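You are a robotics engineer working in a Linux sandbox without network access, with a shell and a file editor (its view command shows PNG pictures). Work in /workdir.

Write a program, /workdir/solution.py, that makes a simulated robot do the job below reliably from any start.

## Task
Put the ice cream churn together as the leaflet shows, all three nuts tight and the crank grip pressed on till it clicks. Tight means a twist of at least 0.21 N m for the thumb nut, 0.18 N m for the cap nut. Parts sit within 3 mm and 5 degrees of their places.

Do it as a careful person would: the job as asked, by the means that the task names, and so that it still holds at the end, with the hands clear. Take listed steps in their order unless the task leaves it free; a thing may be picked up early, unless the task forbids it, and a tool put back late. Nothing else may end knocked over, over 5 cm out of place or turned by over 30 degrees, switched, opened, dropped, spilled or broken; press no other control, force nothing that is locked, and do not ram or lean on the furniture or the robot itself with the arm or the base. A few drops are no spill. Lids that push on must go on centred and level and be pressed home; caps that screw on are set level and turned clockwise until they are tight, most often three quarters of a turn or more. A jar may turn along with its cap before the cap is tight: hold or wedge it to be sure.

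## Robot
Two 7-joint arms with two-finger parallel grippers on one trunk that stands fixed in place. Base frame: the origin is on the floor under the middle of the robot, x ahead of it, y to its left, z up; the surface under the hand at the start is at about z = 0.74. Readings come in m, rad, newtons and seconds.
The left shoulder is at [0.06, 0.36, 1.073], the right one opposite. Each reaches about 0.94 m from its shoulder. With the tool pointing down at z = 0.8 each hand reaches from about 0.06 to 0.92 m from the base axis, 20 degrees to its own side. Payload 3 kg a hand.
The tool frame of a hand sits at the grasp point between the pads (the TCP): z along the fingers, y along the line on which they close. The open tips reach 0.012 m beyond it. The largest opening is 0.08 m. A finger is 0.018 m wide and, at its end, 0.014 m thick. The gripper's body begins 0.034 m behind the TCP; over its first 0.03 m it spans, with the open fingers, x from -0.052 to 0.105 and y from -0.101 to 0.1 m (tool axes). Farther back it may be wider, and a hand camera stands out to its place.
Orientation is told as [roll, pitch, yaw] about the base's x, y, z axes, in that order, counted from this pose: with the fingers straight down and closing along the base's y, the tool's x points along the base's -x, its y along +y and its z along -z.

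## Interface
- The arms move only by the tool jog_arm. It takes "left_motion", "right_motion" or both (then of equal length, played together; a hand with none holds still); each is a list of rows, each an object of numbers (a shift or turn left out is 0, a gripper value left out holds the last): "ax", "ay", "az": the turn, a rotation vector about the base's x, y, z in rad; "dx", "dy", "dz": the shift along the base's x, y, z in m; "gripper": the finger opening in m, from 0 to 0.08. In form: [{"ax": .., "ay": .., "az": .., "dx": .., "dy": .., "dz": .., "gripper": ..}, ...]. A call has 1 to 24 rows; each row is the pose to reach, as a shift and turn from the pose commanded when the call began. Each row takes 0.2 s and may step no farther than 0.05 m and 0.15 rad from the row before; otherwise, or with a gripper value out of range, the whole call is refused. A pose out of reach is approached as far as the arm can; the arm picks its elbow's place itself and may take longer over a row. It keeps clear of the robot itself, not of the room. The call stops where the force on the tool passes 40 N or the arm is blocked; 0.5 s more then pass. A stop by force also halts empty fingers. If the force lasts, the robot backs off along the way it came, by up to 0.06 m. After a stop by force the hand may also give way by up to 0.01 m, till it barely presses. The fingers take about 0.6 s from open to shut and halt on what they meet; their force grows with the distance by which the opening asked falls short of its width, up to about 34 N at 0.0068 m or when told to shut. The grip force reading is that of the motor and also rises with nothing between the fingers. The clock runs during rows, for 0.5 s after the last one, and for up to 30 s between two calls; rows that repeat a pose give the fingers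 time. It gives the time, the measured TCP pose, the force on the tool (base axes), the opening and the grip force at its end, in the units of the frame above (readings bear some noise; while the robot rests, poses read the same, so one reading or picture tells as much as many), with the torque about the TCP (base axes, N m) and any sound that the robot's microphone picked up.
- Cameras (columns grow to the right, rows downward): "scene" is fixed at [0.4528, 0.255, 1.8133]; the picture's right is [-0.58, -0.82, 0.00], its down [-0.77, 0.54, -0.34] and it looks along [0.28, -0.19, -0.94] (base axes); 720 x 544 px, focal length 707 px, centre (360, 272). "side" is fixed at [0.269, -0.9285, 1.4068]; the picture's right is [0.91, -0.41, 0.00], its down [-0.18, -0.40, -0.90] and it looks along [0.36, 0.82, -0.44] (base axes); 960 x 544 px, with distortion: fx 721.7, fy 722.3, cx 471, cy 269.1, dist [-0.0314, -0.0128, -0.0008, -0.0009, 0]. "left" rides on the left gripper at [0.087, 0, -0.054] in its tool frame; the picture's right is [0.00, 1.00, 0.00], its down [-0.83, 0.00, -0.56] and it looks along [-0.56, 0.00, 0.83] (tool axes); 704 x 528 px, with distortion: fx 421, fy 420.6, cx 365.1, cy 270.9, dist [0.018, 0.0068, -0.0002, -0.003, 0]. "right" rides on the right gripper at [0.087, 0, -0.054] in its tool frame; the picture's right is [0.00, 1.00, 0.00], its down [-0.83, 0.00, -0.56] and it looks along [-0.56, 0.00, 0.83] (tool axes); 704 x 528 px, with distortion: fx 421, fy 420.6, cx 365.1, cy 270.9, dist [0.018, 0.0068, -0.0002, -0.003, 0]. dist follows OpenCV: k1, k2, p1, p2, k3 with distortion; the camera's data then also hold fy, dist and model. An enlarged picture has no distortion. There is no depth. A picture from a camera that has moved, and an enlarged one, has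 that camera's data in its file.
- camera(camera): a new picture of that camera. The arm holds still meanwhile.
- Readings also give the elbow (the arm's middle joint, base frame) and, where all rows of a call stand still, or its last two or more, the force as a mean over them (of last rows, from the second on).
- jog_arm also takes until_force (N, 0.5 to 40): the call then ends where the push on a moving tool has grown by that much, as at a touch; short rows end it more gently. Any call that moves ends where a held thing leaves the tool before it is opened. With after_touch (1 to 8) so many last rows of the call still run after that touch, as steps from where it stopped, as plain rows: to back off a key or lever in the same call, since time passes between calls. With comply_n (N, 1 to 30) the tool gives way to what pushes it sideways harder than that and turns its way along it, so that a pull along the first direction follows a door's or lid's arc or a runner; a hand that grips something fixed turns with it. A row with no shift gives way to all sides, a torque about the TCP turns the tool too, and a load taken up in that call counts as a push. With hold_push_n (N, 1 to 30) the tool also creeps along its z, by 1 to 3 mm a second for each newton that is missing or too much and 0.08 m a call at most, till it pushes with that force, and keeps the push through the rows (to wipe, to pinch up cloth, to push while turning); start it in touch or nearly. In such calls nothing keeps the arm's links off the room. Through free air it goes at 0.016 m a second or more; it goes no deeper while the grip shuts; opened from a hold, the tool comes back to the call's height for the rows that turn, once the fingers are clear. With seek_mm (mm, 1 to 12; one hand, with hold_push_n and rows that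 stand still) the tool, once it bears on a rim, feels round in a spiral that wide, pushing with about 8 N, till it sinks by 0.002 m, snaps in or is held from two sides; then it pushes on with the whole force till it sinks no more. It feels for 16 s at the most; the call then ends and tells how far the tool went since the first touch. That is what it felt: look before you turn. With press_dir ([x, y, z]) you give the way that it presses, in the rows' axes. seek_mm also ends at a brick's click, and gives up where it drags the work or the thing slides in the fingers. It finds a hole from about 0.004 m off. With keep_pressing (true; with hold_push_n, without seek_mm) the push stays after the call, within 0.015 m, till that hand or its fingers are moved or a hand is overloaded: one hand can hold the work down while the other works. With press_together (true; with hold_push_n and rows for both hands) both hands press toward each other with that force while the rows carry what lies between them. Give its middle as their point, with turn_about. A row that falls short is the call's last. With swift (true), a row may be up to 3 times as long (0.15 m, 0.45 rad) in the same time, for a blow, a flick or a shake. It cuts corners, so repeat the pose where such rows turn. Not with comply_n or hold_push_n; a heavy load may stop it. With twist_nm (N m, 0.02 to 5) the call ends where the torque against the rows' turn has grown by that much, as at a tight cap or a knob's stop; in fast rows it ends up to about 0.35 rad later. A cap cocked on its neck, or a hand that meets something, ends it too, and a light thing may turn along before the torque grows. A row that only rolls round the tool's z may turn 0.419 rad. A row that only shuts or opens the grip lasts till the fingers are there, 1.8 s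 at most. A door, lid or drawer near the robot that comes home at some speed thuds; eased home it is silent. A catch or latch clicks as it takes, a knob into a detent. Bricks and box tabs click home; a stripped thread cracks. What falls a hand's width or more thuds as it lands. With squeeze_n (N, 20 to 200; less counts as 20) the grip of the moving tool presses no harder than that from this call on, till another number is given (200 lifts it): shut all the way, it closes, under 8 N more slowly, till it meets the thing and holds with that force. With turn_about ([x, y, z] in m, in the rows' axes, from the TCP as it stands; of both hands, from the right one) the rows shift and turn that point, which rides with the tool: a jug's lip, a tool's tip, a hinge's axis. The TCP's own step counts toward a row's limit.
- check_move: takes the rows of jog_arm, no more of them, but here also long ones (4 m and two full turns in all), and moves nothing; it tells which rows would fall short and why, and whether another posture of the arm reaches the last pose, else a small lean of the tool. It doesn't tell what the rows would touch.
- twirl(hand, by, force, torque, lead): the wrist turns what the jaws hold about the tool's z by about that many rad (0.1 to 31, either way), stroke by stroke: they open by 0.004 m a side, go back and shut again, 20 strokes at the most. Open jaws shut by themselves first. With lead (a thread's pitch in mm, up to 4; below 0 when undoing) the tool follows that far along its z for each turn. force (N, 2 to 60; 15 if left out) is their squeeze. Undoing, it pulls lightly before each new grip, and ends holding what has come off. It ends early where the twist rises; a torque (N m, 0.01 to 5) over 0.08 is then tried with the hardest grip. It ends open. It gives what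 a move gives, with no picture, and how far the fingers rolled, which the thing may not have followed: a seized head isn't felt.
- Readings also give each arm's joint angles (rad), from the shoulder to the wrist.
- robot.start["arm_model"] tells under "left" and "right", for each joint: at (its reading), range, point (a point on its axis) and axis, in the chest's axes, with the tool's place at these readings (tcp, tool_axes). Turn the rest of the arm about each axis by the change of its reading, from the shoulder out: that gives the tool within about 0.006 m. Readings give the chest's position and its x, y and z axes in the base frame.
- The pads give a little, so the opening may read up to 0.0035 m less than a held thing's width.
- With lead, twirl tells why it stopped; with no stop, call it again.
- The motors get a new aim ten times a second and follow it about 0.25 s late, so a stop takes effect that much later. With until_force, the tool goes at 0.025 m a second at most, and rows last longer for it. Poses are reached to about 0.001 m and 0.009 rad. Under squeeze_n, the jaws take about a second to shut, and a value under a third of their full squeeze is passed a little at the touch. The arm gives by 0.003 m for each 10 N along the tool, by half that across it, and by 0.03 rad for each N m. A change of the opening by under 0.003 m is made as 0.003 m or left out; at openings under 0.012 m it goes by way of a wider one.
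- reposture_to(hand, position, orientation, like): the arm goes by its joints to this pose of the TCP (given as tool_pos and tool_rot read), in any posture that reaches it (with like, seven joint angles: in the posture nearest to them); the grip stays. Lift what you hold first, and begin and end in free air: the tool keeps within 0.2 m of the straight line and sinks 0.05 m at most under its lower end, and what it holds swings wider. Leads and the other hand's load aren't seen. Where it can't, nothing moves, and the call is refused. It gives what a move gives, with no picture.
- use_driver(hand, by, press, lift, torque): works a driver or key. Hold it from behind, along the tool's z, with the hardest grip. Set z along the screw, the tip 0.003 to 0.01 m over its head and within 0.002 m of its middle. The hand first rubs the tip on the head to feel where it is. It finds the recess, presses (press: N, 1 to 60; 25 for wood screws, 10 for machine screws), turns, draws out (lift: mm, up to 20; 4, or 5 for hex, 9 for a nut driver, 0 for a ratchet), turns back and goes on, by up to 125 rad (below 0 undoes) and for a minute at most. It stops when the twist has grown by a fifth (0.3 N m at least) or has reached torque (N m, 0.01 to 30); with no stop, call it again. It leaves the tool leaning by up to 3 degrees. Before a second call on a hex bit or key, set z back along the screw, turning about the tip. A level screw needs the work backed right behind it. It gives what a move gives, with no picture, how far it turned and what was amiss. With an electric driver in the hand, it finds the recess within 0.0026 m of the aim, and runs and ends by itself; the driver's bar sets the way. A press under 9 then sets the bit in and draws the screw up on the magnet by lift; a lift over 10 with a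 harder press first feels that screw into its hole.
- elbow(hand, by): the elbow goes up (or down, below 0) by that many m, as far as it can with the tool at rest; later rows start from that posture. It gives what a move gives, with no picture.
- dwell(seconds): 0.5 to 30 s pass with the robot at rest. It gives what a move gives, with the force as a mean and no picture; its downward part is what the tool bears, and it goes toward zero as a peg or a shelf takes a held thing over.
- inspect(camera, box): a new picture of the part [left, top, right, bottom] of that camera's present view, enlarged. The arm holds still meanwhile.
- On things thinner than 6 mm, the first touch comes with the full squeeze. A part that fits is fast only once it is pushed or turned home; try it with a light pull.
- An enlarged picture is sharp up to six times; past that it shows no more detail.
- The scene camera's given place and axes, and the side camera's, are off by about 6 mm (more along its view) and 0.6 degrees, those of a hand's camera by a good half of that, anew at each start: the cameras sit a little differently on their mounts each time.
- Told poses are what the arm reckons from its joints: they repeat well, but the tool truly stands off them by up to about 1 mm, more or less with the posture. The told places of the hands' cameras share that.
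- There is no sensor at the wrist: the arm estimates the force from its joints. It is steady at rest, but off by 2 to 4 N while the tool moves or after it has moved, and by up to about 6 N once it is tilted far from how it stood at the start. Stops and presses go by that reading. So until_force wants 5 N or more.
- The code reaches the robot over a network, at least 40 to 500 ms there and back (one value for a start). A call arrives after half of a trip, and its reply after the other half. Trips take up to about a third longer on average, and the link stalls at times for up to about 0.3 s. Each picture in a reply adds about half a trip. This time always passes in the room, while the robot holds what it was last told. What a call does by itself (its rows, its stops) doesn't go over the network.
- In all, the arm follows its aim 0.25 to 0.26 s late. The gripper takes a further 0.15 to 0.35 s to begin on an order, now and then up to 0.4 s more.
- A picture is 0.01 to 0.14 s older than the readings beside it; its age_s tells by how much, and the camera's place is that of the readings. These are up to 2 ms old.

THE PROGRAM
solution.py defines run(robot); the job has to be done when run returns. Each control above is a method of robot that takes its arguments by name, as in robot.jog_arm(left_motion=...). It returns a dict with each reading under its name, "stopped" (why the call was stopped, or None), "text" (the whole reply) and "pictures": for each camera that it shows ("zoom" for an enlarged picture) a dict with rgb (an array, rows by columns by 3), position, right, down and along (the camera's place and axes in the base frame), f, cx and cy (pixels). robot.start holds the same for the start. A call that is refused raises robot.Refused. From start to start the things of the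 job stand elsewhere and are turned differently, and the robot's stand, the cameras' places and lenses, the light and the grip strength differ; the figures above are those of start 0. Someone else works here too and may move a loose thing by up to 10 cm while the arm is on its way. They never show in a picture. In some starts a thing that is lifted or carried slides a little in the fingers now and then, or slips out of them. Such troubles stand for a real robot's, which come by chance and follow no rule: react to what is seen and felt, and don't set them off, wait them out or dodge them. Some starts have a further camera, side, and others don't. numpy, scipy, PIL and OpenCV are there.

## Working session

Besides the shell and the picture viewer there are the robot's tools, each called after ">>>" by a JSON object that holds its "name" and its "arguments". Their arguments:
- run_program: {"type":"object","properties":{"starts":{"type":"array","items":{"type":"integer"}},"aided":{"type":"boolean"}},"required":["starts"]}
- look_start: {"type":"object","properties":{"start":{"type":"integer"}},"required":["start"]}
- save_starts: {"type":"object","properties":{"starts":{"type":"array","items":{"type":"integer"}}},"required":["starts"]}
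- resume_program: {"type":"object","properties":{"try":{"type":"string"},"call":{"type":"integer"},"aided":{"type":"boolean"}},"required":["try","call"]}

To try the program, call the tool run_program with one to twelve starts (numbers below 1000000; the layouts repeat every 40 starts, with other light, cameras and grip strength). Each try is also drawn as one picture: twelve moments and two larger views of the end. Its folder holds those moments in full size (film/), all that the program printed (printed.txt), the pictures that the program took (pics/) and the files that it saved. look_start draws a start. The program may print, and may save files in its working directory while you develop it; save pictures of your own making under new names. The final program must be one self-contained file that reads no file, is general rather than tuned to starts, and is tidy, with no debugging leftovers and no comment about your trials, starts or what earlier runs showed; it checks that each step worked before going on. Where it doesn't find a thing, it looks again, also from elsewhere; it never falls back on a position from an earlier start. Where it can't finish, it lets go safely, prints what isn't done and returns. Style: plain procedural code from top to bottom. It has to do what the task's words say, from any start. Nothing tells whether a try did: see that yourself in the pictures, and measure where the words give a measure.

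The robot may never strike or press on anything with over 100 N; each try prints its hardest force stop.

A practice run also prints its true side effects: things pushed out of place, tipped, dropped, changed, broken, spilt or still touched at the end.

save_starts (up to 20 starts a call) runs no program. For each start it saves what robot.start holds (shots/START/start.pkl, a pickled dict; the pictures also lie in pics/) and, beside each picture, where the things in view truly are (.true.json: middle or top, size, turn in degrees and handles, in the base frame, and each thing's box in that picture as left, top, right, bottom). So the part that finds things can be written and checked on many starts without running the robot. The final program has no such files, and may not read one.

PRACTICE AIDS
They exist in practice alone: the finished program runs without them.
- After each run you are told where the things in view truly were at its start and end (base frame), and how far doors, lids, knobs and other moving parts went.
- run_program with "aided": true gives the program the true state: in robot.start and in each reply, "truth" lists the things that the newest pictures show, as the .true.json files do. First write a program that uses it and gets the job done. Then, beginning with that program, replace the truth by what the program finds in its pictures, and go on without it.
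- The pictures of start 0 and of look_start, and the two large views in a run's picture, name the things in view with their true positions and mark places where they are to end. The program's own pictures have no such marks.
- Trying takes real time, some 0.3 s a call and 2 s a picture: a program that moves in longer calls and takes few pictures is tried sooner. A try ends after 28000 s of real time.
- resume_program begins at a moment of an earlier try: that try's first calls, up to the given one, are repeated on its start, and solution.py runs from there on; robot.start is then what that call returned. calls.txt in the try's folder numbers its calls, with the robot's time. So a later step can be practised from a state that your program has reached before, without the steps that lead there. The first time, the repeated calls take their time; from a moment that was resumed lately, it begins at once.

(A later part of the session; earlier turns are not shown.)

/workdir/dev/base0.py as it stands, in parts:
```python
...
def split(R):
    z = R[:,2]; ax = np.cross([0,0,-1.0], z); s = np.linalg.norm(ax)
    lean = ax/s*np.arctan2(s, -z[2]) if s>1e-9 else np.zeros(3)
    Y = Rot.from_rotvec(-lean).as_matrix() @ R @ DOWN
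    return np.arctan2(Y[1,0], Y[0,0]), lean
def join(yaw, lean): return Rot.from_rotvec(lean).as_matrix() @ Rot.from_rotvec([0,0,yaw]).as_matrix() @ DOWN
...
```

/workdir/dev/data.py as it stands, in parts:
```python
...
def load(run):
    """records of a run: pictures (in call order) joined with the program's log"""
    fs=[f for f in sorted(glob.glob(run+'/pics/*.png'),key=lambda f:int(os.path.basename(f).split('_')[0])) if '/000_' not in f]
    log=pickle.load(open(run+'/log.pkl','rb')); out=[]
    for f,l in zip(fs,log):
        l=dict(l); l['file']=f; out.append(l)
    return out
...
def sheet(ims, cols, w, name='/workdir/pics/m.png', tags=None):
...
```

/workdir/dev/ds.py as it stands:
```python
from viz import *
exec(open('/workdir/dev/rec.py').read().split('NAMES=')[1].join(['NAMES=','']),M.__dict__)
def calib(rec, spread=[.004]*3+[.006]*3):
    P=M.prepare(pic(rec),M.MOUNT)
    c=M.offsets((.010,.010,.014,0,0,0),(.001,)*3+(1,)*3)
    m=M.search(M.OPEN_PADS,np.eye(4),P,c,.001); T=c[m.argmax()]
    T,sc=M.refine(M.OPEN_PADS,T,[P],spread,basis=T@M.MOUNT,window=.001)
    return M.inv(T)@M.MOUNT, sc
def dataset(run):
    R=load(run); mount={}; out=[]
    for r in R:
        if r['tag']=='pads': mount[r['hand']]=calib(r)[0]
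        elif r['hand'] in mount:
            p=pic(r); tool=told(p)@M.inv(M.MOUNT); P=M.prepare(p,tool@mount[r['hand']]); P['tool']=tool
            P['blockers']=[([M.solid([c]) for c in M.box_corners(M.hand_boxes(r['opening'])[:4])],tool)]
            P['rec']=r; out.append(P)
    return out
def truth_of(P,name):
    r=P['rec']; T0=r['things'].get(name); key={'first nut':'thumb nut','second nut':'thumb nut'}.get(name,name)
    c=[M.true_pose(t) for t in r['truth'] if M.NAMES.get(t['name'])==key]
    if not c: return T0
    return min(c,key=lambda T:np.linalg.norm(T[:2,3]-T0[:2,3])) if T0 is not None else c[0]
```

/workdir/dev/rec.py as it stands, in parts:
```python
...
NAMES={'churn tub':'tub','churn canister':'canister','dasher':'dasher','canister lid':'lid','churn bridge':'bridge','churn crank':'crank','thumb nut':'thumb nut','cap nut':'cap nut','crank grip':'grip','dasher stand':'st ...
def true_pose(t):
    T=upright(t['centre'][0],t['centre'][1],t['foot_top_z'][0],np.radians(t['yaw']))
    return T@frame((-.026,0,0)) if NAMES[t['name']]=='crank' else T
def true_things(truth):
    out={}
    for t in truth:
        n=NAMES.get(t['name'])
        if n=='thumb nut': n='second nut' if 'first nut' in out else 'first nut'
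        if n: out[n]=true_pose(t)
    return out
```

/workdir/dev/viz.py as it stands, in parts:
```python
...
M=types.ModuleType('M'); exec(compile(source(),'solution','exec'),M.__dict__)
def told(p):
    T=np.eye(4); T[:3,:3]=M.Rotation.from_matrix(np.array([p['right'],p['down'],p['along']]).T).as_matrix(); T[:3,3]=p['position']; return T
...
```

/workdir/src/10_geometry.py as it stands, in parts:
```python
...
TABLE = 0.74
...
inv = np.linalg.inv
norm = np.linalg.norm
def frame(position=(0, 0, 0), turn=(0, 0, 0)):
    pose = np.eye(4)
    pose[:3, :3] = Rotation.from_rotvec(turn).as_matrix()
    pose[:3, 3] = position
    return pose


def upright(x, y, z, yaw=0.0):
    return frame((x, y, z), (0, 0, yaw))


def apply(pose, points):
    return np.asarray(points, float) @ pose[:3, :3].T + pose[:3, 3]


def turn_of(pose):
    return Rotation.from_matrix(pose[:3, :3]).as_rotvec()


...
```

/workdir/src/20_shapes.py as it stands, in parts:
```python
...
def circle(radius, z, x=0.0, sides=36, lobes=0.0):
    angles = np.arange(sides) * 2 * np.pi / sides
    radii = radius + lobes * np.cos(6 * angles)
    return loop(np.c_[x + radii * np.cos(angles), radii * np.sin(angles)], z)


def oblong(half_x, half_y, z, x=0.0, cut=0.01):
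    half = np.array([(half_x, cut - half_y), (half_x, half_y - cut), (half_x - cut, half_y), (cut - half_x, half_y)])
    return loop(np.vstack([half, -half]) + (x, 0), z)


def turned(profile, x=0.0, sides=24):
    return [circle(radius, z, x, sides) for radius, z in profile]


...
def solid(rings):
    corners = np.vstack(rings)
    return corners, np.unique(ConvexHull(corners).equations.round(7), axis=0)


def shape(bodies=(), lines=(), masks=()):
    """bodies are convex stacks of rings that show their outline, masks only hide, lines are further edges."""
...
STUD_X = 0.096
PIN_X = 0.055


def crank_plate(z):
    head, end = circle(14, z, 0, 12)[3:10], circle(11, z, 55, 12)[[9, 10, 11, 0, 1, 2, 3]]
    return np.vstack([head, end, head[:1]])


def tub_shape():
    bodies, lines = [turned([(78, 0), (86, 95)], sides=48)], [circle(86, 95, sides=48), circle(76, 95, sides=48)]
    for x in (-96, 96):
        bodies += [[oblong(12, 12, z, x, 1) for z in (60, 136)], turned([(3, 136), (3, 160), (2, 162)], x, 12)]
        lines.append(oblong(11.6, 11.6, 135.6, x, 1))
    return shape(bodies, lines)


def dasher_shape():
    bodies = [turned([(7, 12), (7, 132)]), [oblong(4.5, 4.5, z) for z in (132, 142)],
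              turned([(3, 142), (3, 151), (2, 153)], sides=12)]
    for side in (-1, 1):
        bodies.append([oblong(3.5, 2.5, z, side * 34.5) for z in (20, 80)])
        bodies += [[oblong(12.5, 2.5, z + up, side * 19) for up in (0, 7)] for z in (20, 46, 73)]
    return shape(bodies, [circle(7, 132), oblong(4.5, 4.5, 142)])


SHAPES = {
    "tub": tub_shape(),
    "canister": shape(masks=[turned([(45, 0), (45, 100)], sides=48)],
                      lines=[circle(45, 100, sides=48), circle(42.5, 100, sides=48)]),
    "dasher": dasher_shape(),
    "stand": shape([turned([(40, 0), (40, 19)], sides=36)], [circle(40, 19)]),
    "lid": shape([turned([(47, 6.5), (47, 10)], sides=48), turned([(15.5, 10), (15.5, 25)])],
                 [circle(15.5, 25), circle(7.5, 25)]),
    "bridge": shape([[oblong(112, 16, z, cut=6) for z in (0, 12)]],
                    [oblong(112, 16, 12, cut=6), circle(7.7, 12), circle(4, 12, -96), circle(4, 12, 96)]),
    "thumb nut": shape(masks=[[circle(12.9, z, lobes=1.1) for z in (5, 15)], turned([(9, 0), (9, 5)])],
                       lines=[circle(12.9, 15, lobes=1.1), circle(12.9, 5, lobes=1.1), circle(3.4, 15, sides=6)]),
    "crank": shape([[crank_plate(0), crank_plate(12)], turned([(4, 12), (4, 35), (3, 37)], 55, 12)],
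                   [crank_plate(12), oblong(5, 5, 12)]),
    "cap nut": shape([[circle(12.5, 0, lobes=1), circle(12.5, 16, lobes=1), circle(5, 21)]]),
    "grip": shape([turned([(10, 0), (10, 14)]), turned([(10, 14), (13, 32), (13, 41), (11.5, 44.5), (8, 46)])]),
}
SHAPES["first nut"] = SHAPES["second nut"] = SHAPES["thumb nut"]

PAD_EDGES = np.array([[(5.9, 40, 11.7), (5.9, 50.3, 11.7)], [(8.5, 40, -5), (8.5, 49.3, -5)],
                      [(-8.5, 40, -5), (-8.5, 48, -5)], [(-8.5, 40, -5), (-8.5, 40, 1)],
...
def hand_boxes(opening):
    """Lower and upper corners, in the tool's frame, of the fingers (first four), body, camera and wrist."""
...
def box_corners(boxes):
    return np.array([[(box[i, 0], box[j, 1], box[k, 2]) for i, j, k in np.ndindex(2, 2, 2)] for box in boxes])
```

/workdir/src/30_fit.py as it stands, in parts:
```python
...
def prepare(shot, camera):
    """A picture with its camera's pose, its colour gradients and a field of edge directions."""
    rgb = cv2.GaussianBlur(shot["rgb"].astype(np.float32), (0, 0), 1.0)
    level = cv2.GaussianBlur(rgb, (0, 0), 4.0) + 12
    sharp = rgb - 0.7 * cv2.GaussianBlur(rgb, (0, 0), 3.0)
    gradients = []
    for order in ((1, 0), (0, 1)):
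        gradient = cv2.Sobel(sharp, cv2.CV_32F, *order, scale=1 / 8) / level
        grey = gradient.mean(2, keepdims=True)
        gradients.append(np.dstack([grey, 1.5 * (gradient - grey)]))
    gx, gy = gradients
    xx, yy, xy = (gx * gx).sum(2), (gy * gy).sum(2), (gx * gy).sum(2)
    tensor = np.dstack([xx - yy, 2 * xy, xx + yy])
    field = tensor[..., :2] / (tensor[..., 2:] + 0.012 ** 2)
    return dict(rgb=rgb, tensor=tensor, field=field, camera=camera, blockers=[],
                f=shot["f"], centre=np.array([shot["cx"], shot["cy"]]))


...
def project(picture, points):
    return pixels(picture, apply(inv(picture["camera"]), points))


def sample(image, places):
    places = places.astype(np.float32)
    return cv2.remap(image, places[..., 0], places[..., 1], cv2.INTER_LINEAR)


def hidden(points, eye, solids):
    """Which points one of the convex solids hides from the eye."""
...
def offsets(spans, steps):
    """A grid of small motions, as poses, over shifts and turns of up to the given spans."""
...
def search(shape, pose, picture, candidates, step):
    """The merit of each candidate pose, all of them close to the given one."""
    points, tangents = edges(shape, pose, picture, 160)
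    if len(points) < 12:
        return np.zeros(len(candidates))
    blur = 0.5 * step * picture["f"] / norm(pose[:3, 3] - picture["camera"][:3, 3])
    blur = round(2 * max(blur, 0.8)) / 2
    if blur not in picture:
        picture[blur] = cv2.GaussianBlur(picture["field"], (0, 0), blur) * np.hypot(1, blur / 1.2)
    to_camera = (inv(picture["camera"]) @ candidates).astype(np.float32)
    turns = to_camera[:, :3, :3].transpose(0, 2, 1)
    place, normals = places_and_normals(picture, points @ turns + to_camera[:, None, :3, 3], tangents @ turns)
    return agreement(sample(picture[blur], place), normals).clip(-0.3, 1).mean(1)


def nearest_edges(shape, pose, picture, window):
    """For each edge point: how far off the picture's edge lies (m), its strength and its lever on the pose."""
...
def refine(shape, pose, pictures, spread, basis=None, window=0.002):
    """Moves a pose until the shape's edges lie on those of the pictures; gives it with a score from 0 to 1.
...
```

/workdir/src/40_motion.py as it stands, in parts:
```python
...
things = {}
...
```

```bash
cd /workdir; python3 - <<'EOF'
s=open('src/20_shapes.py').read()
a=s.index('def crank_plate'); b=s.index('PAD_EDGES = ')
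s=s[:a]+'''def crank_plate(z):
    head, end = circle(13.8, z, 0, 12)[3:10], circle(10.9, z, 54.5, 12)[[9, 10, 11, 0, 1, 2, 3]]
    return np.vstack([head, end, head[:1]])


def tub_shape():
    bodies = [turned([(78, 0), (86, 96.8)], sides=48)]
    for x in (-96, 96):
        bodies += [[oblong(12, 12, z, x, 1) for z in (59, 136)], turned([(3, 136), (3, 160), (2, 162)], x, 12)]
    return shape(bodies, [circle(86, 96.8, sides=48), circle(76, 96.8, sides=48)])


def dasher_shape():
    bodies = [turned([(7, 19), (7, 132)]), [oblong(4.3, 4.3, z) for z in (132, 141)],
              turned([(3, 141), (3, 151), (2, 153)], sides=12)]
    for side in (-1, 1):
        bodies.append([oblong(4.2, 2.5, z, side * 33.8) for z in (20, 81)])
        bodies += [[oblong(12, 2.5, z + up, side * 18.5) for up in (0, 8.5)] for z in (20, 46.2, 72.5)]
    return shape(bodies, [circle(7, 132), oblong(4.3, 4.3, 141)])


THUMB_NUT = shape(masks=[[circle(12.5, z, lobes=0.95) for z in (4.3, 15)], turned([(9, 0), (9, 4.3)])],
                  lines=[circle(13.1, 14.7, lobes=0.95), circle(13.1, 4.3, lobes=0.95), circle(3.35, 15, lobes=0.25)])
SHAPES = {
    "tub": tub_shape(),
    "canister": shape(masks=[turned([(44.9, 0), (44.9, 100)], sides=48)],
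                      lines=[circle(44.9, 100, sides=48), circle(42.4, 100, sides=48)]),
    "dasher": dasher_shape(),
    "stand": shape([turned([(40, 0), (40, 21)], sides=36)], [circle(40, 21)]),
    "lid": shape([turned([(47, 6.6), (47, 10.1)], sides=48), turned([(15.7, 10.1), (15.7, 25)])],
                 [circle(15.7, 25), circle(7.6, 25)]),
    "bridge": shape([[oblong(112, 16, z, cut=6) for z in (0.5, 12)]],
                    [oblong(112, 16, 12, cut=6), circle(8.2, 12), circle(3.75, 12, -96), circle(3.75, 12, 96)]),
    "first nut": THUMB_NUT,
    "second nut": THUMB_NUT,
    "crank": shape([[crank_plate(0), crank_plate(11.5)], turned([(4, 11.5), (4, 34.6), (2.9, 37)], 54.7, 12)],
                   [crank_plate(11.5), oblong(4.75, 4.75, 11.5)]),
    "cap nut": shape([[circle(12.8, 0, lobes=0.95), circle(12.8, 17, lobes=0.95), circle(4, 21)]],
                     [circle(12.8, 17, lobes=0.95)]),
    "grip": shape([turned([(10.4, 0), (10.4, 12.2), (12.9, 30.5), (12, 41.6), (9.6, 44.5), (6.5, 46)])]),
}

'''+s[b:]
s=s.replace('radius + lobes * np.cos','radius - lobes * np.cos').replace('PIN_X = 0.055','PIN_X = 0.0547')
open('src/20_shapes.py','w').write(s)
EOF
cat > /tmp/a.py <<'EOF'
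import sys; sys.path.insert(0,'dev')
from ds import *
import pickle
def survey_set(s):
    R=load('runs/017_start%d'%s); mount={r['hand']:calib(r)[0] for r in R[2:4]}; out=[]; tr={}
    for i in (0,1,6,7):
        r=R[i]; p=pic(r); tool=told(p)@M.inv(M.MOUNT); out.append((p,tool,mount[r['hand']]))
    truth=[]
    for r in R:
        for t in r['truth']:
            if t not in truth and not any(u['name']==t['name'] and u['centre']==t['centre'] for u in truth): truth.append(t)
    return out,M.true_things(truth)
SV={s:survey_set(s) for s in range(12)}; pickle.dump(SV,open('/tmp/sv.pkl','wb'))
pts={'tub':[(.096+.006,.007,.136),(-.096,.007,.136),(.084,0,.12)],'canister':[(0,0,.1),(.02,.0,.1),(-.02,0,.1),(0,.02,.1)],'dasher':[(0,0,.1),(0,0,.06),(.02,0,.078)],'lid':[(.03,0,.01),(-.03,0,.01),(0,.03,.01)],'bridge':[(.05,0,.012),(-.05,0,.012)],'crank':[(.025,0,.012)],'first nut':[(.008,0,.015),(-.008,0,.015)],'cap nut':[(0,.005,.02),(0,-.005,.02)],'grip':[(0,0,.046),(0,0,.025)]}
V={k:[] for k in pts}; W=[]
for s,(L,tr) in SV.items():
    for k,(p,tool,mount) in enumerate(L):
        if k==2: continue
        P=M.prepare(p,tool@mount); lg=np.log(P['rgb']+6); F=np.dstack([lg.mean(2),lg[...,0]-lg[...,1],lg[...,1]-lg[...,2]])
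        ref=np.median(F[60:350].reshape(-1,3),0); F-=ref
        for n in pts:
            if n not in tr or (k==0)!=(n in('bridge','crank','first nut','cap nut','grip')): continue
            for u,v in M.project(P,M.apply(tr[n],pts[n])):
                if 0<u<703 and 0<v<380: V[n].append(F[int(v+.5),int(u+.5)])
        W.append(F[60:350:9,(slice(120,220,9) if k==0 else slice(560,600,9))].reshape(-1,3)) if k<2 else 0
        if k==0: print(s,ref.round(2),end=' ')
print()
V['wood']=np.vstack(W)
for n,v in V.items(): print(n,len(v),[np.percentile(np.array(v)[:,i],[1,15,50,85,99]).round(2).tolist() for i in range(3)])
EOF
python3 /tmp/a.py
```

```text
0 [4.85 0.25 0.5 ] 1 [4.83 0.28 0.54] 2 [5.09 0.28 0.49] 3 [5.05 0.25 0.47] 4 [4.89 0.26 0.48] 5 [4.95 0.23 0.47] 6 [5.13 0.27 0.47] 7 [5.04 0.27 0.46] 8 [4.92 0.24 0.49] 9 [4.94 0.23 0.49] 10 [5.12 0.22 0.47] 11 [4.85 0.25 0.45] 
tub 63 [[-1.51, -1.33, -0.84, -0.15, 0.48], [-0.21, -0.08, 0.34, 0.92, 1.09], [-0.4, -0.3, -0.14, 0.21, 0.39]]
canister 96 [[-0.77, -0.61, -0.5, -0.3, 0.08], [-0.2, -0.2, -0.18, -0.18, -0.17], [-0.37, -0.35, -0.34, -0.32, -0.3]]
dasher 71 [[-0.72, -0.56, 0.03, 0.39, 0.56], [-0.22, -0.16, -0.12, 0.0, 0.03], [-0.32, -0.29, -0.21, -0.0, 0.04]]
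lid 70 [[-0.15, 0.32, 0.37, 0.41, 0.48], [-0.21, -0.14, -0.13, -0.12, -0.1], [-0.18, -0.14, -0.12, -0.11, -0.09]]
bridge 24 [[-0.75, -0.69, -0.59, -0.39, -0.33], [0.56, 0.6, 0.83, 0.91, 0.94], [-0.3, -0.28, -0.2, -0.15, -0.12]]
crank 12 [[-0.78, -0.76, -0.73, -0.67, -0.63], [0.88, 0.89, 0.94, 0.96, 0.98], [-0.14, -0.14, -0.11, -0.09, -0.08]]
first nut 24 [[-0.83, -0.36, 0.02, 0.13, 0.26], [-0.22, -0.16, 0.02, 0.06, 0.13], [0.26, 0.34, 0.63, 0.69, 0.81]]
cap nut 24 [[-1.14, -1.12, -0.94, -0.52, -0.49], [-0.2, -0.19, -0.17, -0.14, -0.05], [-0.38, -0.37, -0.34, -0.31, -0.13]]
grip 24 [[-1.63, -1.43, -0.94, -0.6, -0.46], [-0.06, -0.0, 0.04, 0.12, 0.18], [-0.26, -0.24, -0.17, 0.06, 0.17]]
wood 6732 [[-0.44, -0.29, 0.05, 0.15, 0.25], [-0.08, -0.02, 0.0, 0.02, 0.05], [-0.04, -0.01, 0.0, 0.03, 0.06]]
```

```bash
cd /workdir; cat > src/35_find.py <<'EOF'
# ---------------------------------------------------------------- finding parts on the table

def spots(radius, z, count=6):
    return circle(radius, z, sides=count)[:-1]


def points_mm(*points):
    return np.array(points) / 1000


# For each part: its colour, points on it that show this colour, the turn after which it looks the same
# (0 if it is round) and the step in which its turn is tried. Larger parts come first.
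LOOKS = {
    "tub": ("red", points_mm(*[(x, y, 134) for x in (-102, -90, 90, 102) for y in (-7, 7)]), 180, 5),
    "bridge": ("red", points_mm(*[(x, y, 12) for x in (-104, -55, -20, 20, 55, 104) for y in (-9, 9)]), 180, 3),
    "canister": ("steel", spots(36, 100, 10), 0, 1),
    "lid": ("cream", spots(38, 10, 10), 0, 1),
    "dasher": ("cream", points_mm(*[(x, 0, 81) for x in (-33, -24, -15, 15, 24, 33)]), 180, 12),
    "crank": ("red", points_mm((-9, 0, 11), (10, 8, 11), (10, -8, 11), (28, 0, 11), (42, 7, 11), (42, -7, 11)), 360, 8),
    "first nut": ("brass", spots(8, 14), 60, 20),
    "second nut": ("brass", spots(8, 14), 60, 20),
    "cap nut": ("black", spots(8, 18), 60, 20),
    "grip": ("brown", np.vstack([spots(7, 42, 4), spots(5, 15, 4)]), 0, 1),
}
DASHER_FOOT = 0.004


def colour_mask(picture, colour):
    """Where the picture has this colour, judged against the wood of the table, which fills most of it."""
    logs = np.log(picture["rgb"] + 6)
    tint = np.dstack([logs.mean(2), logs[..., 0] - logs[..., 1], logs[..., 1] - logs[..., 2]])
    light, red, yellow = np.moveaxis(tint - np.median(tint[60:350:4, ::4].reshape(-1, 3), axis=0), 2, 0)
    mask = {"red": red > 0.22,
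            "steel": (red < -0.09) & (yellow < -0.2),
            "cream": (red < -0.06) & (yellow < -0.06) & (light > -0.9),
            "brass": (yellow > 0.18) & (red < 0.25),
            "black": (light < -0.3) & (red < -0.05) & (yellow < -0.12),
            "brown": (light < -0.4) & (red > -0.1) & (red < 0.25)}[colour]
    return cv2.dilate(mask.astype(np.float32), np.ones((3, 3)))


def seen_past(picture, *left_out):
    """The picture, told that the fingers and all known things but these may hide what is looked for."""
    blockers = [(SHAPES[name]["solids"] + SHAPES[name]["masks"], pose)
                for name, pose in things.items() if name not in left_out]
    return dict(picture, blockers=picture["blockers"] + blockers)


def locate(name, guess, picture, span=0.006, turn=0.1):
    """Fits a standing part to a picture, from a guess that may be off by span and turn."""
    shape, picture = SHAPES[name], seen_past(picture, name)
    turn = turn if LOOKS[name][2] else 0
    step = max(span / 7, 0.0008)
    radius = norm(shape["cloud"][:, :2], axis=1).max()
    candidates = guess @ offsets((span, span, 0, 0, 0, turn), (step, step, 1, 1, 1, 1.5 * step / radius))
    pose = candidates[search(shape, guess, picture, candidates, step).argmax()]
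    return refine(shape, pose, [picture], (0.003, 0.003, 0.0002, 0, 0, turn), window=max(0.0015, 1.5 * step))


def find(name, picture):
    """Searches all of the table in a picture for a standing part; gives its likeliest pose and a score."""
    colour, keys, period, turn_step = LOOKS[name]
    picture = seen_past(picture, name)
    mask = colour_mask(picture, colour)
    foot = TABLE + (DASHER_FOOT if name == "dasher" else 0)
    x, y = np.meshgrid(np.arange(0.53, 1.0, 0.004), np.arange(-0.42, 0.68, 0.004))
    grid = np.c_[x.ravel(), y.ravel(), np.full(x.size, foot)]
    tried = []
    for yaw in np.radians(np.arange(0, max(period, 1), turn_step)):
        share = sample(mask, project(picture, grid[:, None] + apply(upright(0, 0, 0, yaw), keys))).mean(1)
        places = grid[share > 0.72]
        for solids, pose in picture["blockers"]:
            tops = apply(inv(pose), places + (0, 0, keys[0, 2]))
            places = places[~hidden(tops, apply(inv(pose), picture["camera"][:3, 3]), solids)]
        tiles = np.floor(places[:, :2] / 0.04) @ (1, 100)
        for tile in np.unique(tiles):
            candidates = np.tile(upright(0, 0, 0, yaw), (np.sum(tiles == tile), 1, 1))
            candidates[:, :3, 3] = places[tiles == tile]
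            merit = search(SHAPES[name], candidates[len(candidates) // 2], picture, candidates, 0.004)
            tried.append((merit.max(), candidates[merit.argmax()]))
    tried.sort(key=lambda entry: -entry[0])
    fits = [locate(name, pose, picture, 0.005, np.radians(turn_step)) for _, pose in tried[:6]]
    return max(fits, key=lambda fit: fit[1], default=(None, 0.0))


EOF
python3 - <<'EOF'
s=open('/workdir/src/30_fit.py').read()
s=s.replace('''field=field, camera=camera, blockers=[],''','''field={0: field}, camera=camera, blockers=[],''')
s=s.replace('''    if blur not in picture:
        picture[blur] = cv2.GaussianBlur(picture["field"], (0, 0), blur) * np.hypot(1, blur / 1.2)''','''    fields = picture["field"]
    if blur not in fields:
        fields[blur] = cv2.GaussianBlur(fields[0], (0, 0), blur) * np.hypot(1, blur / 1.2)''').replace('sample(picture[blur], place)','sample(fields[blur], place)')
s=s.replace('''    places = places.astype(np.float32)
    return cv2.remap(image, places[..., 0], places[..., 1], cv2.INTER_LINEAR)''','''    """The image's values at a table of places."""
    places = places.astype(np.float32)
    return np.concatenate([cv2.remap(image, places[first:first + 30000], None, cv2.INTER_LINEAR)
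                           for first in range(0, len(places), 30000)])''')
open('/workdir/src/30_fit.py','w').write(s)
s=open('/workdir/dev/rec.py').read()
s=s.replace("    return T@frame((-.026,0,0)) if","    if NAMES[t['name']] in ('thumb nut','cap nut'): return T\n    return T@frame((-.026,0,0)) if")
open('/workdir/dev/rec.py','w').write(s)
EOF
cat > /tmp/a.py <<'EOF'
import sys,time; sys.path.insert(0,'dev')
from ds import *
import pickle
SV=pickle.load(open('/tmp/sv.pkl','rb'))
for s in map(int,sys.argv[1:]):
    L,tr=SV[s]; M.things.clear(); PP=[]
    for k in (3,1,0):
        p,tool,mount=L[k]; P=M.prepare(p,tool@mount); P['blockers']=[([M.solid([c]) for c in M.box_corners(M.hand_boxes(.08)[:4])],tool)]; PP.append(P)
    out=[]; t0=time.time()
    for n in M.LOOKS:
        F=[M.find(n,P) for P in PP]; txt=''
        for T,sc in F:
            if T is None: txt+=' -'; continue
            c=[tr[k] for k in (['first nut','second nut'] if 't nut' in n or 'd nut' in n else [n])]
            e=min(np.linalg.norm(T[:2,3]-a[:2,3]) for a in c)*1000
            txt+=' %.2f%s'%(sc,'' if e<3 else '(%d)'%e)
        T,sc=max(F,key=lambda f:f[1])
        if T is not None: M.things[n]=T
        out.append(n.split()[0][:4]+txt)
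    print(s,'%.0fs'%(time.time()-t0),' | '.join(out),flush=True)
EOF
(python3 /tmp/a.py 0 1 2 3 4 5 > /tmp/t1.txt 2>&1 &  python3 /tmp/a.py 6 7 8 9 10 11 > /tmp/t2.txt 2>&1; wait); cat /tmp/t1.txt /tmp/t2.txt
```

```text
0 23s tub 0.42 0.11(22) 0.11(137) | brid 0.67 0.11(59) 0.59 | cani 0.61 0.75 0.11(401) | lid 0.37 0.42 0.08(615) | dash 0.42 0.70(360) 0.32(534) | cran 0.52 0.24(156) 0.49 | firs 0.58 0.20(263) 0.61 | seco 0.58 0.20(263) 0.56 | cap 0.56 0.13(485) 0.54 | grip 0.45 0.26(431) 0.39
1 22s tub 0.34(3) 0.39 0.12(84) | brid 0.60 0.12(127) 0.78 | cani 0.68 0.72 0.16(339) | lid 0.29(8) 0.33(7) - | dash 0.35(345) 0.14(267) 0.30(262) | cran 0.50(8) 0.46(19) 0.46 | firs 0.52(4) 0.16(348) 0.59 | seco 0.52(4) 0.16(348) 0.55 | cap 0.57(4) 0.18(493) 0.67 | grip 0.37(5) 0.21(533) 0.46(3)
2 24s tub 0.45 0.36 0.09(106) | brid 0.53 0.19(34) 0.63 | cani 0.60 0.63 0.14(478) | lid 0.40 0.40 0.10(395) | dash 0.18(445) 0.31 0.20(433) | cran 0.49(5) 0.43(58) 0.53(3) | firs 0.53 0.22(330) 0.61 | seco 0.42(3) 0.22(330) 0.58 | cap 0.43(4) 0.21(326) 0.53 | grip 0.38(251) 0.27(369) 0.40
3 24s tub 0.33(4) 0.31(5) 0.10(167) | brid 0.77 0.08(111) 0.78 | cani 0.68 0.37 0.12(414) | lid 0.43 0.46 0.10(438) | dash 0.20(352) 0.19(221) 0.17(381) | cran 0.52 0.73(325) 0.48 | firs 0.67 0.44 0.54 | seco 0.59 0.23(8) 0.54 | cap 0.60 0.20(541) 0.71 | grip 0.55 0.26(559) 0.65
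4 23s tub 0.46 0.41 0.12(18) | brid 0.45(4) 0.54(5) 0.77 | cani 0.82 0.80 0.17(312) | lid 0.44 0.44 0.12(432) | dash 0.17(325) 0.77(275) 0.31(234) | cran 0.55(4) 0.26(369) 0.52 | firs 0.54 0.18(423) 0.69 | seco 0.53 0.18(423) 0.59 | cap 0.63 0.17(452) 0.62 | grip 0.39(4) 0.27(529) 0.57
5 24s tub 0.37(3) 0.33(3) 0.09(71) | brid 0.63 0.10(197) 0.68 | cani 0.64 0.60 0.12(305) | lid 0.45 0.46 0.09(454) | dash 0.17(50) 0.15(249) 0.20(327) | cran 0.50 0.80(55) 0.47 | firs 0.51 0.24(297) 0.57 | seco 0.51 0.24(297) 0.54 | cap 0.51 0.23(445) 0.58 | grip 0.34 0.24(571) 0.51
6 24s tub 0.42 0.11(51) 0.08(138) | brid 0.67 - 0.68 | cani 0.70 0.69 0.14(429) | lid 0.39(3) 0.43 0.13(352) | dash 0.18(152) 0.10(186) 0.18(159) | cran 0.58 0.23(362) 0.54 | firs 0.56 0.14(294) 0.61 | seco 0.41 0.14(294) 0.57 | cap 0.58 0.21(406) 0.65 | grip 0.42 0.22(505) 0.65
7 22s tub 0.51 0.50 0.08(87) | brid 0.65(5) 0.08(192) 0.65 | cani 0.63 0.80 0.11(335) | lid 0.34(5) 0.36(5) - | dash 0.46(3) 0.39(3) 0.20(419) | cran 0.51(7) 0.50(9) 0.46 | firs 0.55(3) 0.23(269) 0.62 | seco 0.55(3) 0.23(269) 0.61 | cap 0.54(4) 0.10(462) 0.53 | grip 0.35(5) 0.37(583) 0.39
8 22s tub 0.52 0.29 0.09(61) | brid 0.67(3) 0.17(192) 0.57 | cani 0.64 0.33(4) 0.11(315) | lid 0.37(3) 0.38(3) 0.06(581) | dash 0.83(221) 0.22(4) 0.17(431) | cran 0.52(5) 0.42(5) 0.48(7) | firs 0.52 0.16(316) 0.70 | seco 0.52 0.16(316) 0.57 | cap 0.51(3) 0.17(411) 0.51(4) | grip 0.50 0.26(569) 0.57
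9 25s tub 0.44 0.45 0.08(123) | brid 0.56 0.77(5) 0.53(4) | cani 0.79 0.33(4) 0.13(334) | lid 0.12(417) 0.28(5) 0.09(576) | dash 0.47(3) 0.25(203) 0.20(239) | cran 0.55(6) 0.59(115) 0.53(7) | firs 0.61 0.23(213) 0.63 | seco 0.52(3) 0.23(213) 0.61(3) | cap 0.57(4) 0.19(457) 0.49(3) | grip 0.46(4) 0.35(558) 0.45(4)
10 23s tub 0.33(4) 0.12(20) 0.32 | brid 0.81 0.13(167) 0.64(3) | cani 0.77 0.80 0.14(311) | lid 0.40 0.53 - | dash 0.43 0.38(3) 0.15(385) | cran 0.24(51) 0.40(21) 0.47(4) | firs 0.60 0.29(268) 0.67 | seco 0.60 0.29(268) 0.55 | cap 0.60 0.22(491) 0.52 | grip 0.52 0.29(500) 0.40
11 22s tub 0.43 0.41 0.07(110) | brid 0.61 0.46(58) 0.69 | cani 0.79 0.34(3) 0.14(360) | lid 0.39 0.42 - | dash 0.49 0.92(347) 0.21(497) | cran 0.51(3) 0.26(307) 0.51 | firs 0.55 0.22(313) 0.59 | seco 0.45 0.22(313) 0.50 | cap 0.52 0.17(467) 0.60 | grip 0.40 0.23(520) 0.62
```

```bash
cd /workdir; ls src dev; cat > /tmp/b.py <<'EOF'
import sys,time; sys.path.insert(0,'dev')
from ds import *
import pickle
from scipy.optimize import least_squares
SV=pickle.load(open('/tmp/sv.pkl','rb'))
# reference mounts: pads plus true places of the parts in the survey pictures
REF={}
for s in range(12):
    L,tr=SV[s]; R=load('runs/017_start%d'%s)
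    for hand,ks,pad in (('right',(0,2),2),('left',(1,3),3)):
        mount=L[ks[0]][2].copy(); m0=mount.copy(); Pp=M.prepare(pic(R[pad]),M.MOUNT); PP=[M.prepare(L[k][0],np.eye(4)) for k in ks]
        for win in (.008,.005,.003,.002,.002):
            A=[];b=[]
            def add(shape,pose,P,w,sig):
                m,st,lev=M.nearest_edges(shape,pose,P,w)
                if len(m)<50: return
                X=M.inv(P['camera'])@pose; push=lev[:,:3]@X[:3,:3].T; J=-np.c_[push,lev[:,3:]@X[:3,:3].T+np.cross(X[:3,3],push)]
                wt=np.sqrt(st/(1+(m/(.4*w))**2)**2)/sig; A.append(J*wt[:,None]); b.append(m*wt)
            Pp['camera']=mount; add(M.OPEN_PADS,np.eye(4),Pp,.0007,.0004)
            for k,P in zip(ks,PP):
                P['camera']=L[k][1]@mount
                for n in ('canister','lid','bridge','crank','cap nut','grip','first nut','second nut'): add(M.SHAPES[n],tr[n],P,win,.002)
            x=np.linalg.lstsq(np.vstack(A),np.concatenate(b),rcond=None)[0]; mount=mount@M.frame(x[:3],x[3:])
        REF[s,hand]=mount; e=M.inv(M.MOUNT)@mount; e0=M.inv(M.MOUNT)@m0
        print(s,hand,'ref rot',np.degrees(M.turn_of(e)).round(2),'pads rot',np.degrees(M.turn_of(e0)).round(2),'tcp shift',((m0@M.inv(mount))[:3,3]*1000).round(2))
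pickle.dump(REF,open('/tmp/ref.pkl','wb'))
EOF
python3 /tmp/b.py
```

```text
dev:
base0.py
data.py
ds.py
k2.py
kin.py
mont.py
pr
rec.py
tune.py
viz.py

src:
10_geometry.py
20_shapes.py
30_fit.py
35_find.py
40_motion.py
0 right ref rot [ 0.13  0.19 -0.05] pads rot [ 0.    0.17 -0.04] tcp shift [-0.04  0.04  0.06]
0 left ref rot [ 0.07 -0.05 -0.43] pads rot [ 0.08 -0.18 -0.32] tcp shift [-0.12  0.    0.1 ]
1 right ref rot [ 0.27 -0.35  0.1 ] pads rot [ 0.01  0.03 -0.18] tcp shift [-0.   -0.14  0.06]
1 left ref rot [-0.5   0.25  0.38] pads rot [0.06 0.18 0.37] tcp shift [-0.09 -0.01  0.09]
2 right ref rot [-0.15  0.05 -0.4 ] pads rot [ 0.05 -0.01 -0.37] tcp shift [-0.03  0.04  0.04]
2 left ref rot [-0.12  0.18 -0.22] pads rot [ 0.13 -0.02  0.04] tcp shift [-0.25 -0.01  0.14]
3 right ref rot [ 0.15 -0.18 -0.04] pads rot [ 0.03  0.01 -0.17] tcp shift [-0.05 -0.05  0.09]
3 left ref rot [0.28 0.12 0.23] pads rot [ 0.1  -0.06  0.25] tcp shift [-0.01  0.04  0.14]
4 right ref rot [-0.07  0.31 -0.42] pads rot [ 0.05  0.08 -0.25] tcp shift [-0.04  0.1   0.07]
4 left ref rot [-0.08  0.07 -0.39] pads rot [ 0.13 -0.12 -0.17] tcp shift [-0.19 -0.01  0.15]
5 right ref rot [ 0.04  0.13 -0.15] pads rot [ 0.04  0.07 -0.15] tcp shift [-0.04  0.04  0.06]
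5 left ref rot [ 0.35 -0.04 -0.06] pads rot [ 0.2  -0.06  0.06] tcp shift [-0.15 -0.05  0.09]
6 right ref rot [ 0.29  0.18 -0.06] pads rot [ 0.12  0.15 -0.12] tcp shift [-0.04  0.02  0.05]
6 left ref rot [0.08 0.09 0.05] pads rot [ 0.1  -0.05  0.14] tcp shift [-0.14 -0.06  0.2 ]
7 right ref rot [ 0.1   0.04 -0.04] pads rot [-0.    0.07 -0.01] tcp shift [-0.05  0.03  0.1 ]
7 left ref rot [-0.45  0.07 -0.13] pads rot [ 0.06 -0.01 -0.06] tcp shift [-0.08 -0.    0.07]
8 right ref rot [-0.45  0.43  0.01] pads rot [-0.07  0.14 -0.01] tcp shift [-0.09  0.14  0.09]
8 left ref rot [-0.16  0.12  0.17] pads rot [0.06 0.03 0.23] tcp shift [-0.06  0.02  0.11]
9 right ref rot [-0.34  0.38 -0.24] pads rot [ 0.18 -0.01 -0.13] tcp shift [-0.    0.19  0.01]
9 left ref rot [-0.44 -0.15 -0.23] pads rot [-0.01 -0.17 -0.17] tcp shift [-0.16 -0.07  0.12]
10 right ref rot [-0.2   0.51  0.29] pads rot [0.04 0.2  0.17] tcp shift [-0.07  0.13  0.13]
10 left ref rot [ 0.26 -0.29 -0.13] pads rot [ 0.09 -0.23 -0.21] tcp shift [-0.03 -0.07  0.12]
11 right ref rot [ 0.09  0.16 -0.08] pads rot [ 0.02  0.14 -0.17] tcp shift [-0.04  0.02  0.09]
11 left ref rot [ 0.06  0.03 -0.22] pads rot [ 0.21 -0.07 -0.13] tcp shift [-0.17 -0.06  0.16]
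```

```bash
cd /workdir; cat > /tmp/b.py <<'EOF'
import sys,time; sys.path.insert(0,'dev')
from ds import *
import pickle
SV=pickle.load(open('/tmp/sv.pkl','rb')); ims=[]
for s in range(12):
    L,tr=SV[s]; txt=''
    for k in (3,1):
        p,tool,mount=L[k]; P=M.prepare(p,tool@mount); T,sc=M.locate('dasher',tr['dasher'],P,.009,.2)
        uv=M.project(P,M.apply(T,M.LOOKS['dasher'][1])); sh=M.sample(M.colour_mask(P,'cream'),uv[None]).mean()
        T2=T.copy(); T2[2,3]=.74; s2=M.refine(M.SHAPES['stand'],T2,[P],[.001,.001,0,0,0,0])[1]
        txt+=' sc %.2f err %.1f gate %.2f stand %.2f |'%(sc,np.linalg.norm(T[:2,3]-tr['dasher'][:2,3])*1000,sh,s2)
        if s in (1,3,5,6):
            u,v=uv.mean(0).astype(int); c=lambda im: cv2.resize(im[v-70:v+70,u-70:u+70],None,fx=3,fy=3,interpolation=cv2.INTER_CUBIC)
            ims+= [c((255*(P['rgb']/255)**.7).astype(np.uint8)),c((M.colour_mask(P,'cream')*255).astype(np.uint8))]
    print(s,txt)
sheet(ims,4,380)
EOF
python3 /tmp/b.py
```

```text
0  sc 0.45 err 1.7 gate 1.00 stand 0.40 | sc 0.36 err 1.5 gate 1.00 stand 0.35 |
1  sc 0.48 err 4.1 gate 1.00 stand 0.40 | sc 0.38 err 3.5 gate 1.00 stand 0.39 |
2  sc 0.45 err 2.1 gate 1.00 stand 0.45 | sc 0.35 err 1.9 gate 1.00 stand 0.44 |
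3  sc 0.47 err 2.7 gate 1.00 stand 0.45 | sc 0.42 err 2.6 gate 1.00 stand 0.38 |
4  sc 0.42 err 3.2 gate 1.00 stand 0.44 | sc 0.35 err 3.2 gate 1.00 stand 0.45 |
5  sc 0.44 err 1.9 gate 1.00 stand 0.46 | sc 0.33 err 1.4 gate 1.00 stand 0.41 |
6  sc 0.47 err 1.9 gate 1.00 stand 0.36 | sc 0.32 err 2.0 gate 1.00 stand 0.43 |
7  sc 0.51 err 3.7 gate 1.00 stand 0.36 | sc 0.44 err 3.4 gate 1.00 stand 0.19 |
8  sc 0.46 err 2.6 gate 1.00 stand 0.49 | sc 0.33 err 2.2 gate 1.00 stand 0.41 |
9  sc 0.52 err 3.2 gate 1.00 stand 0.40 | sc 0.42 err 3.0 gate 1.00 stand 0.36 |
10  sc 0.48 err 2.1 gate 1.00 stand 0.47 | sc 0.31 err 1.2 gate 0.93 stand 0.40 |
11  sc 0.56 err 1.9 gate 1.00 stand 0.45 | sc 0.39 err 1.8 gate 1.00 stand 0.45 |
```

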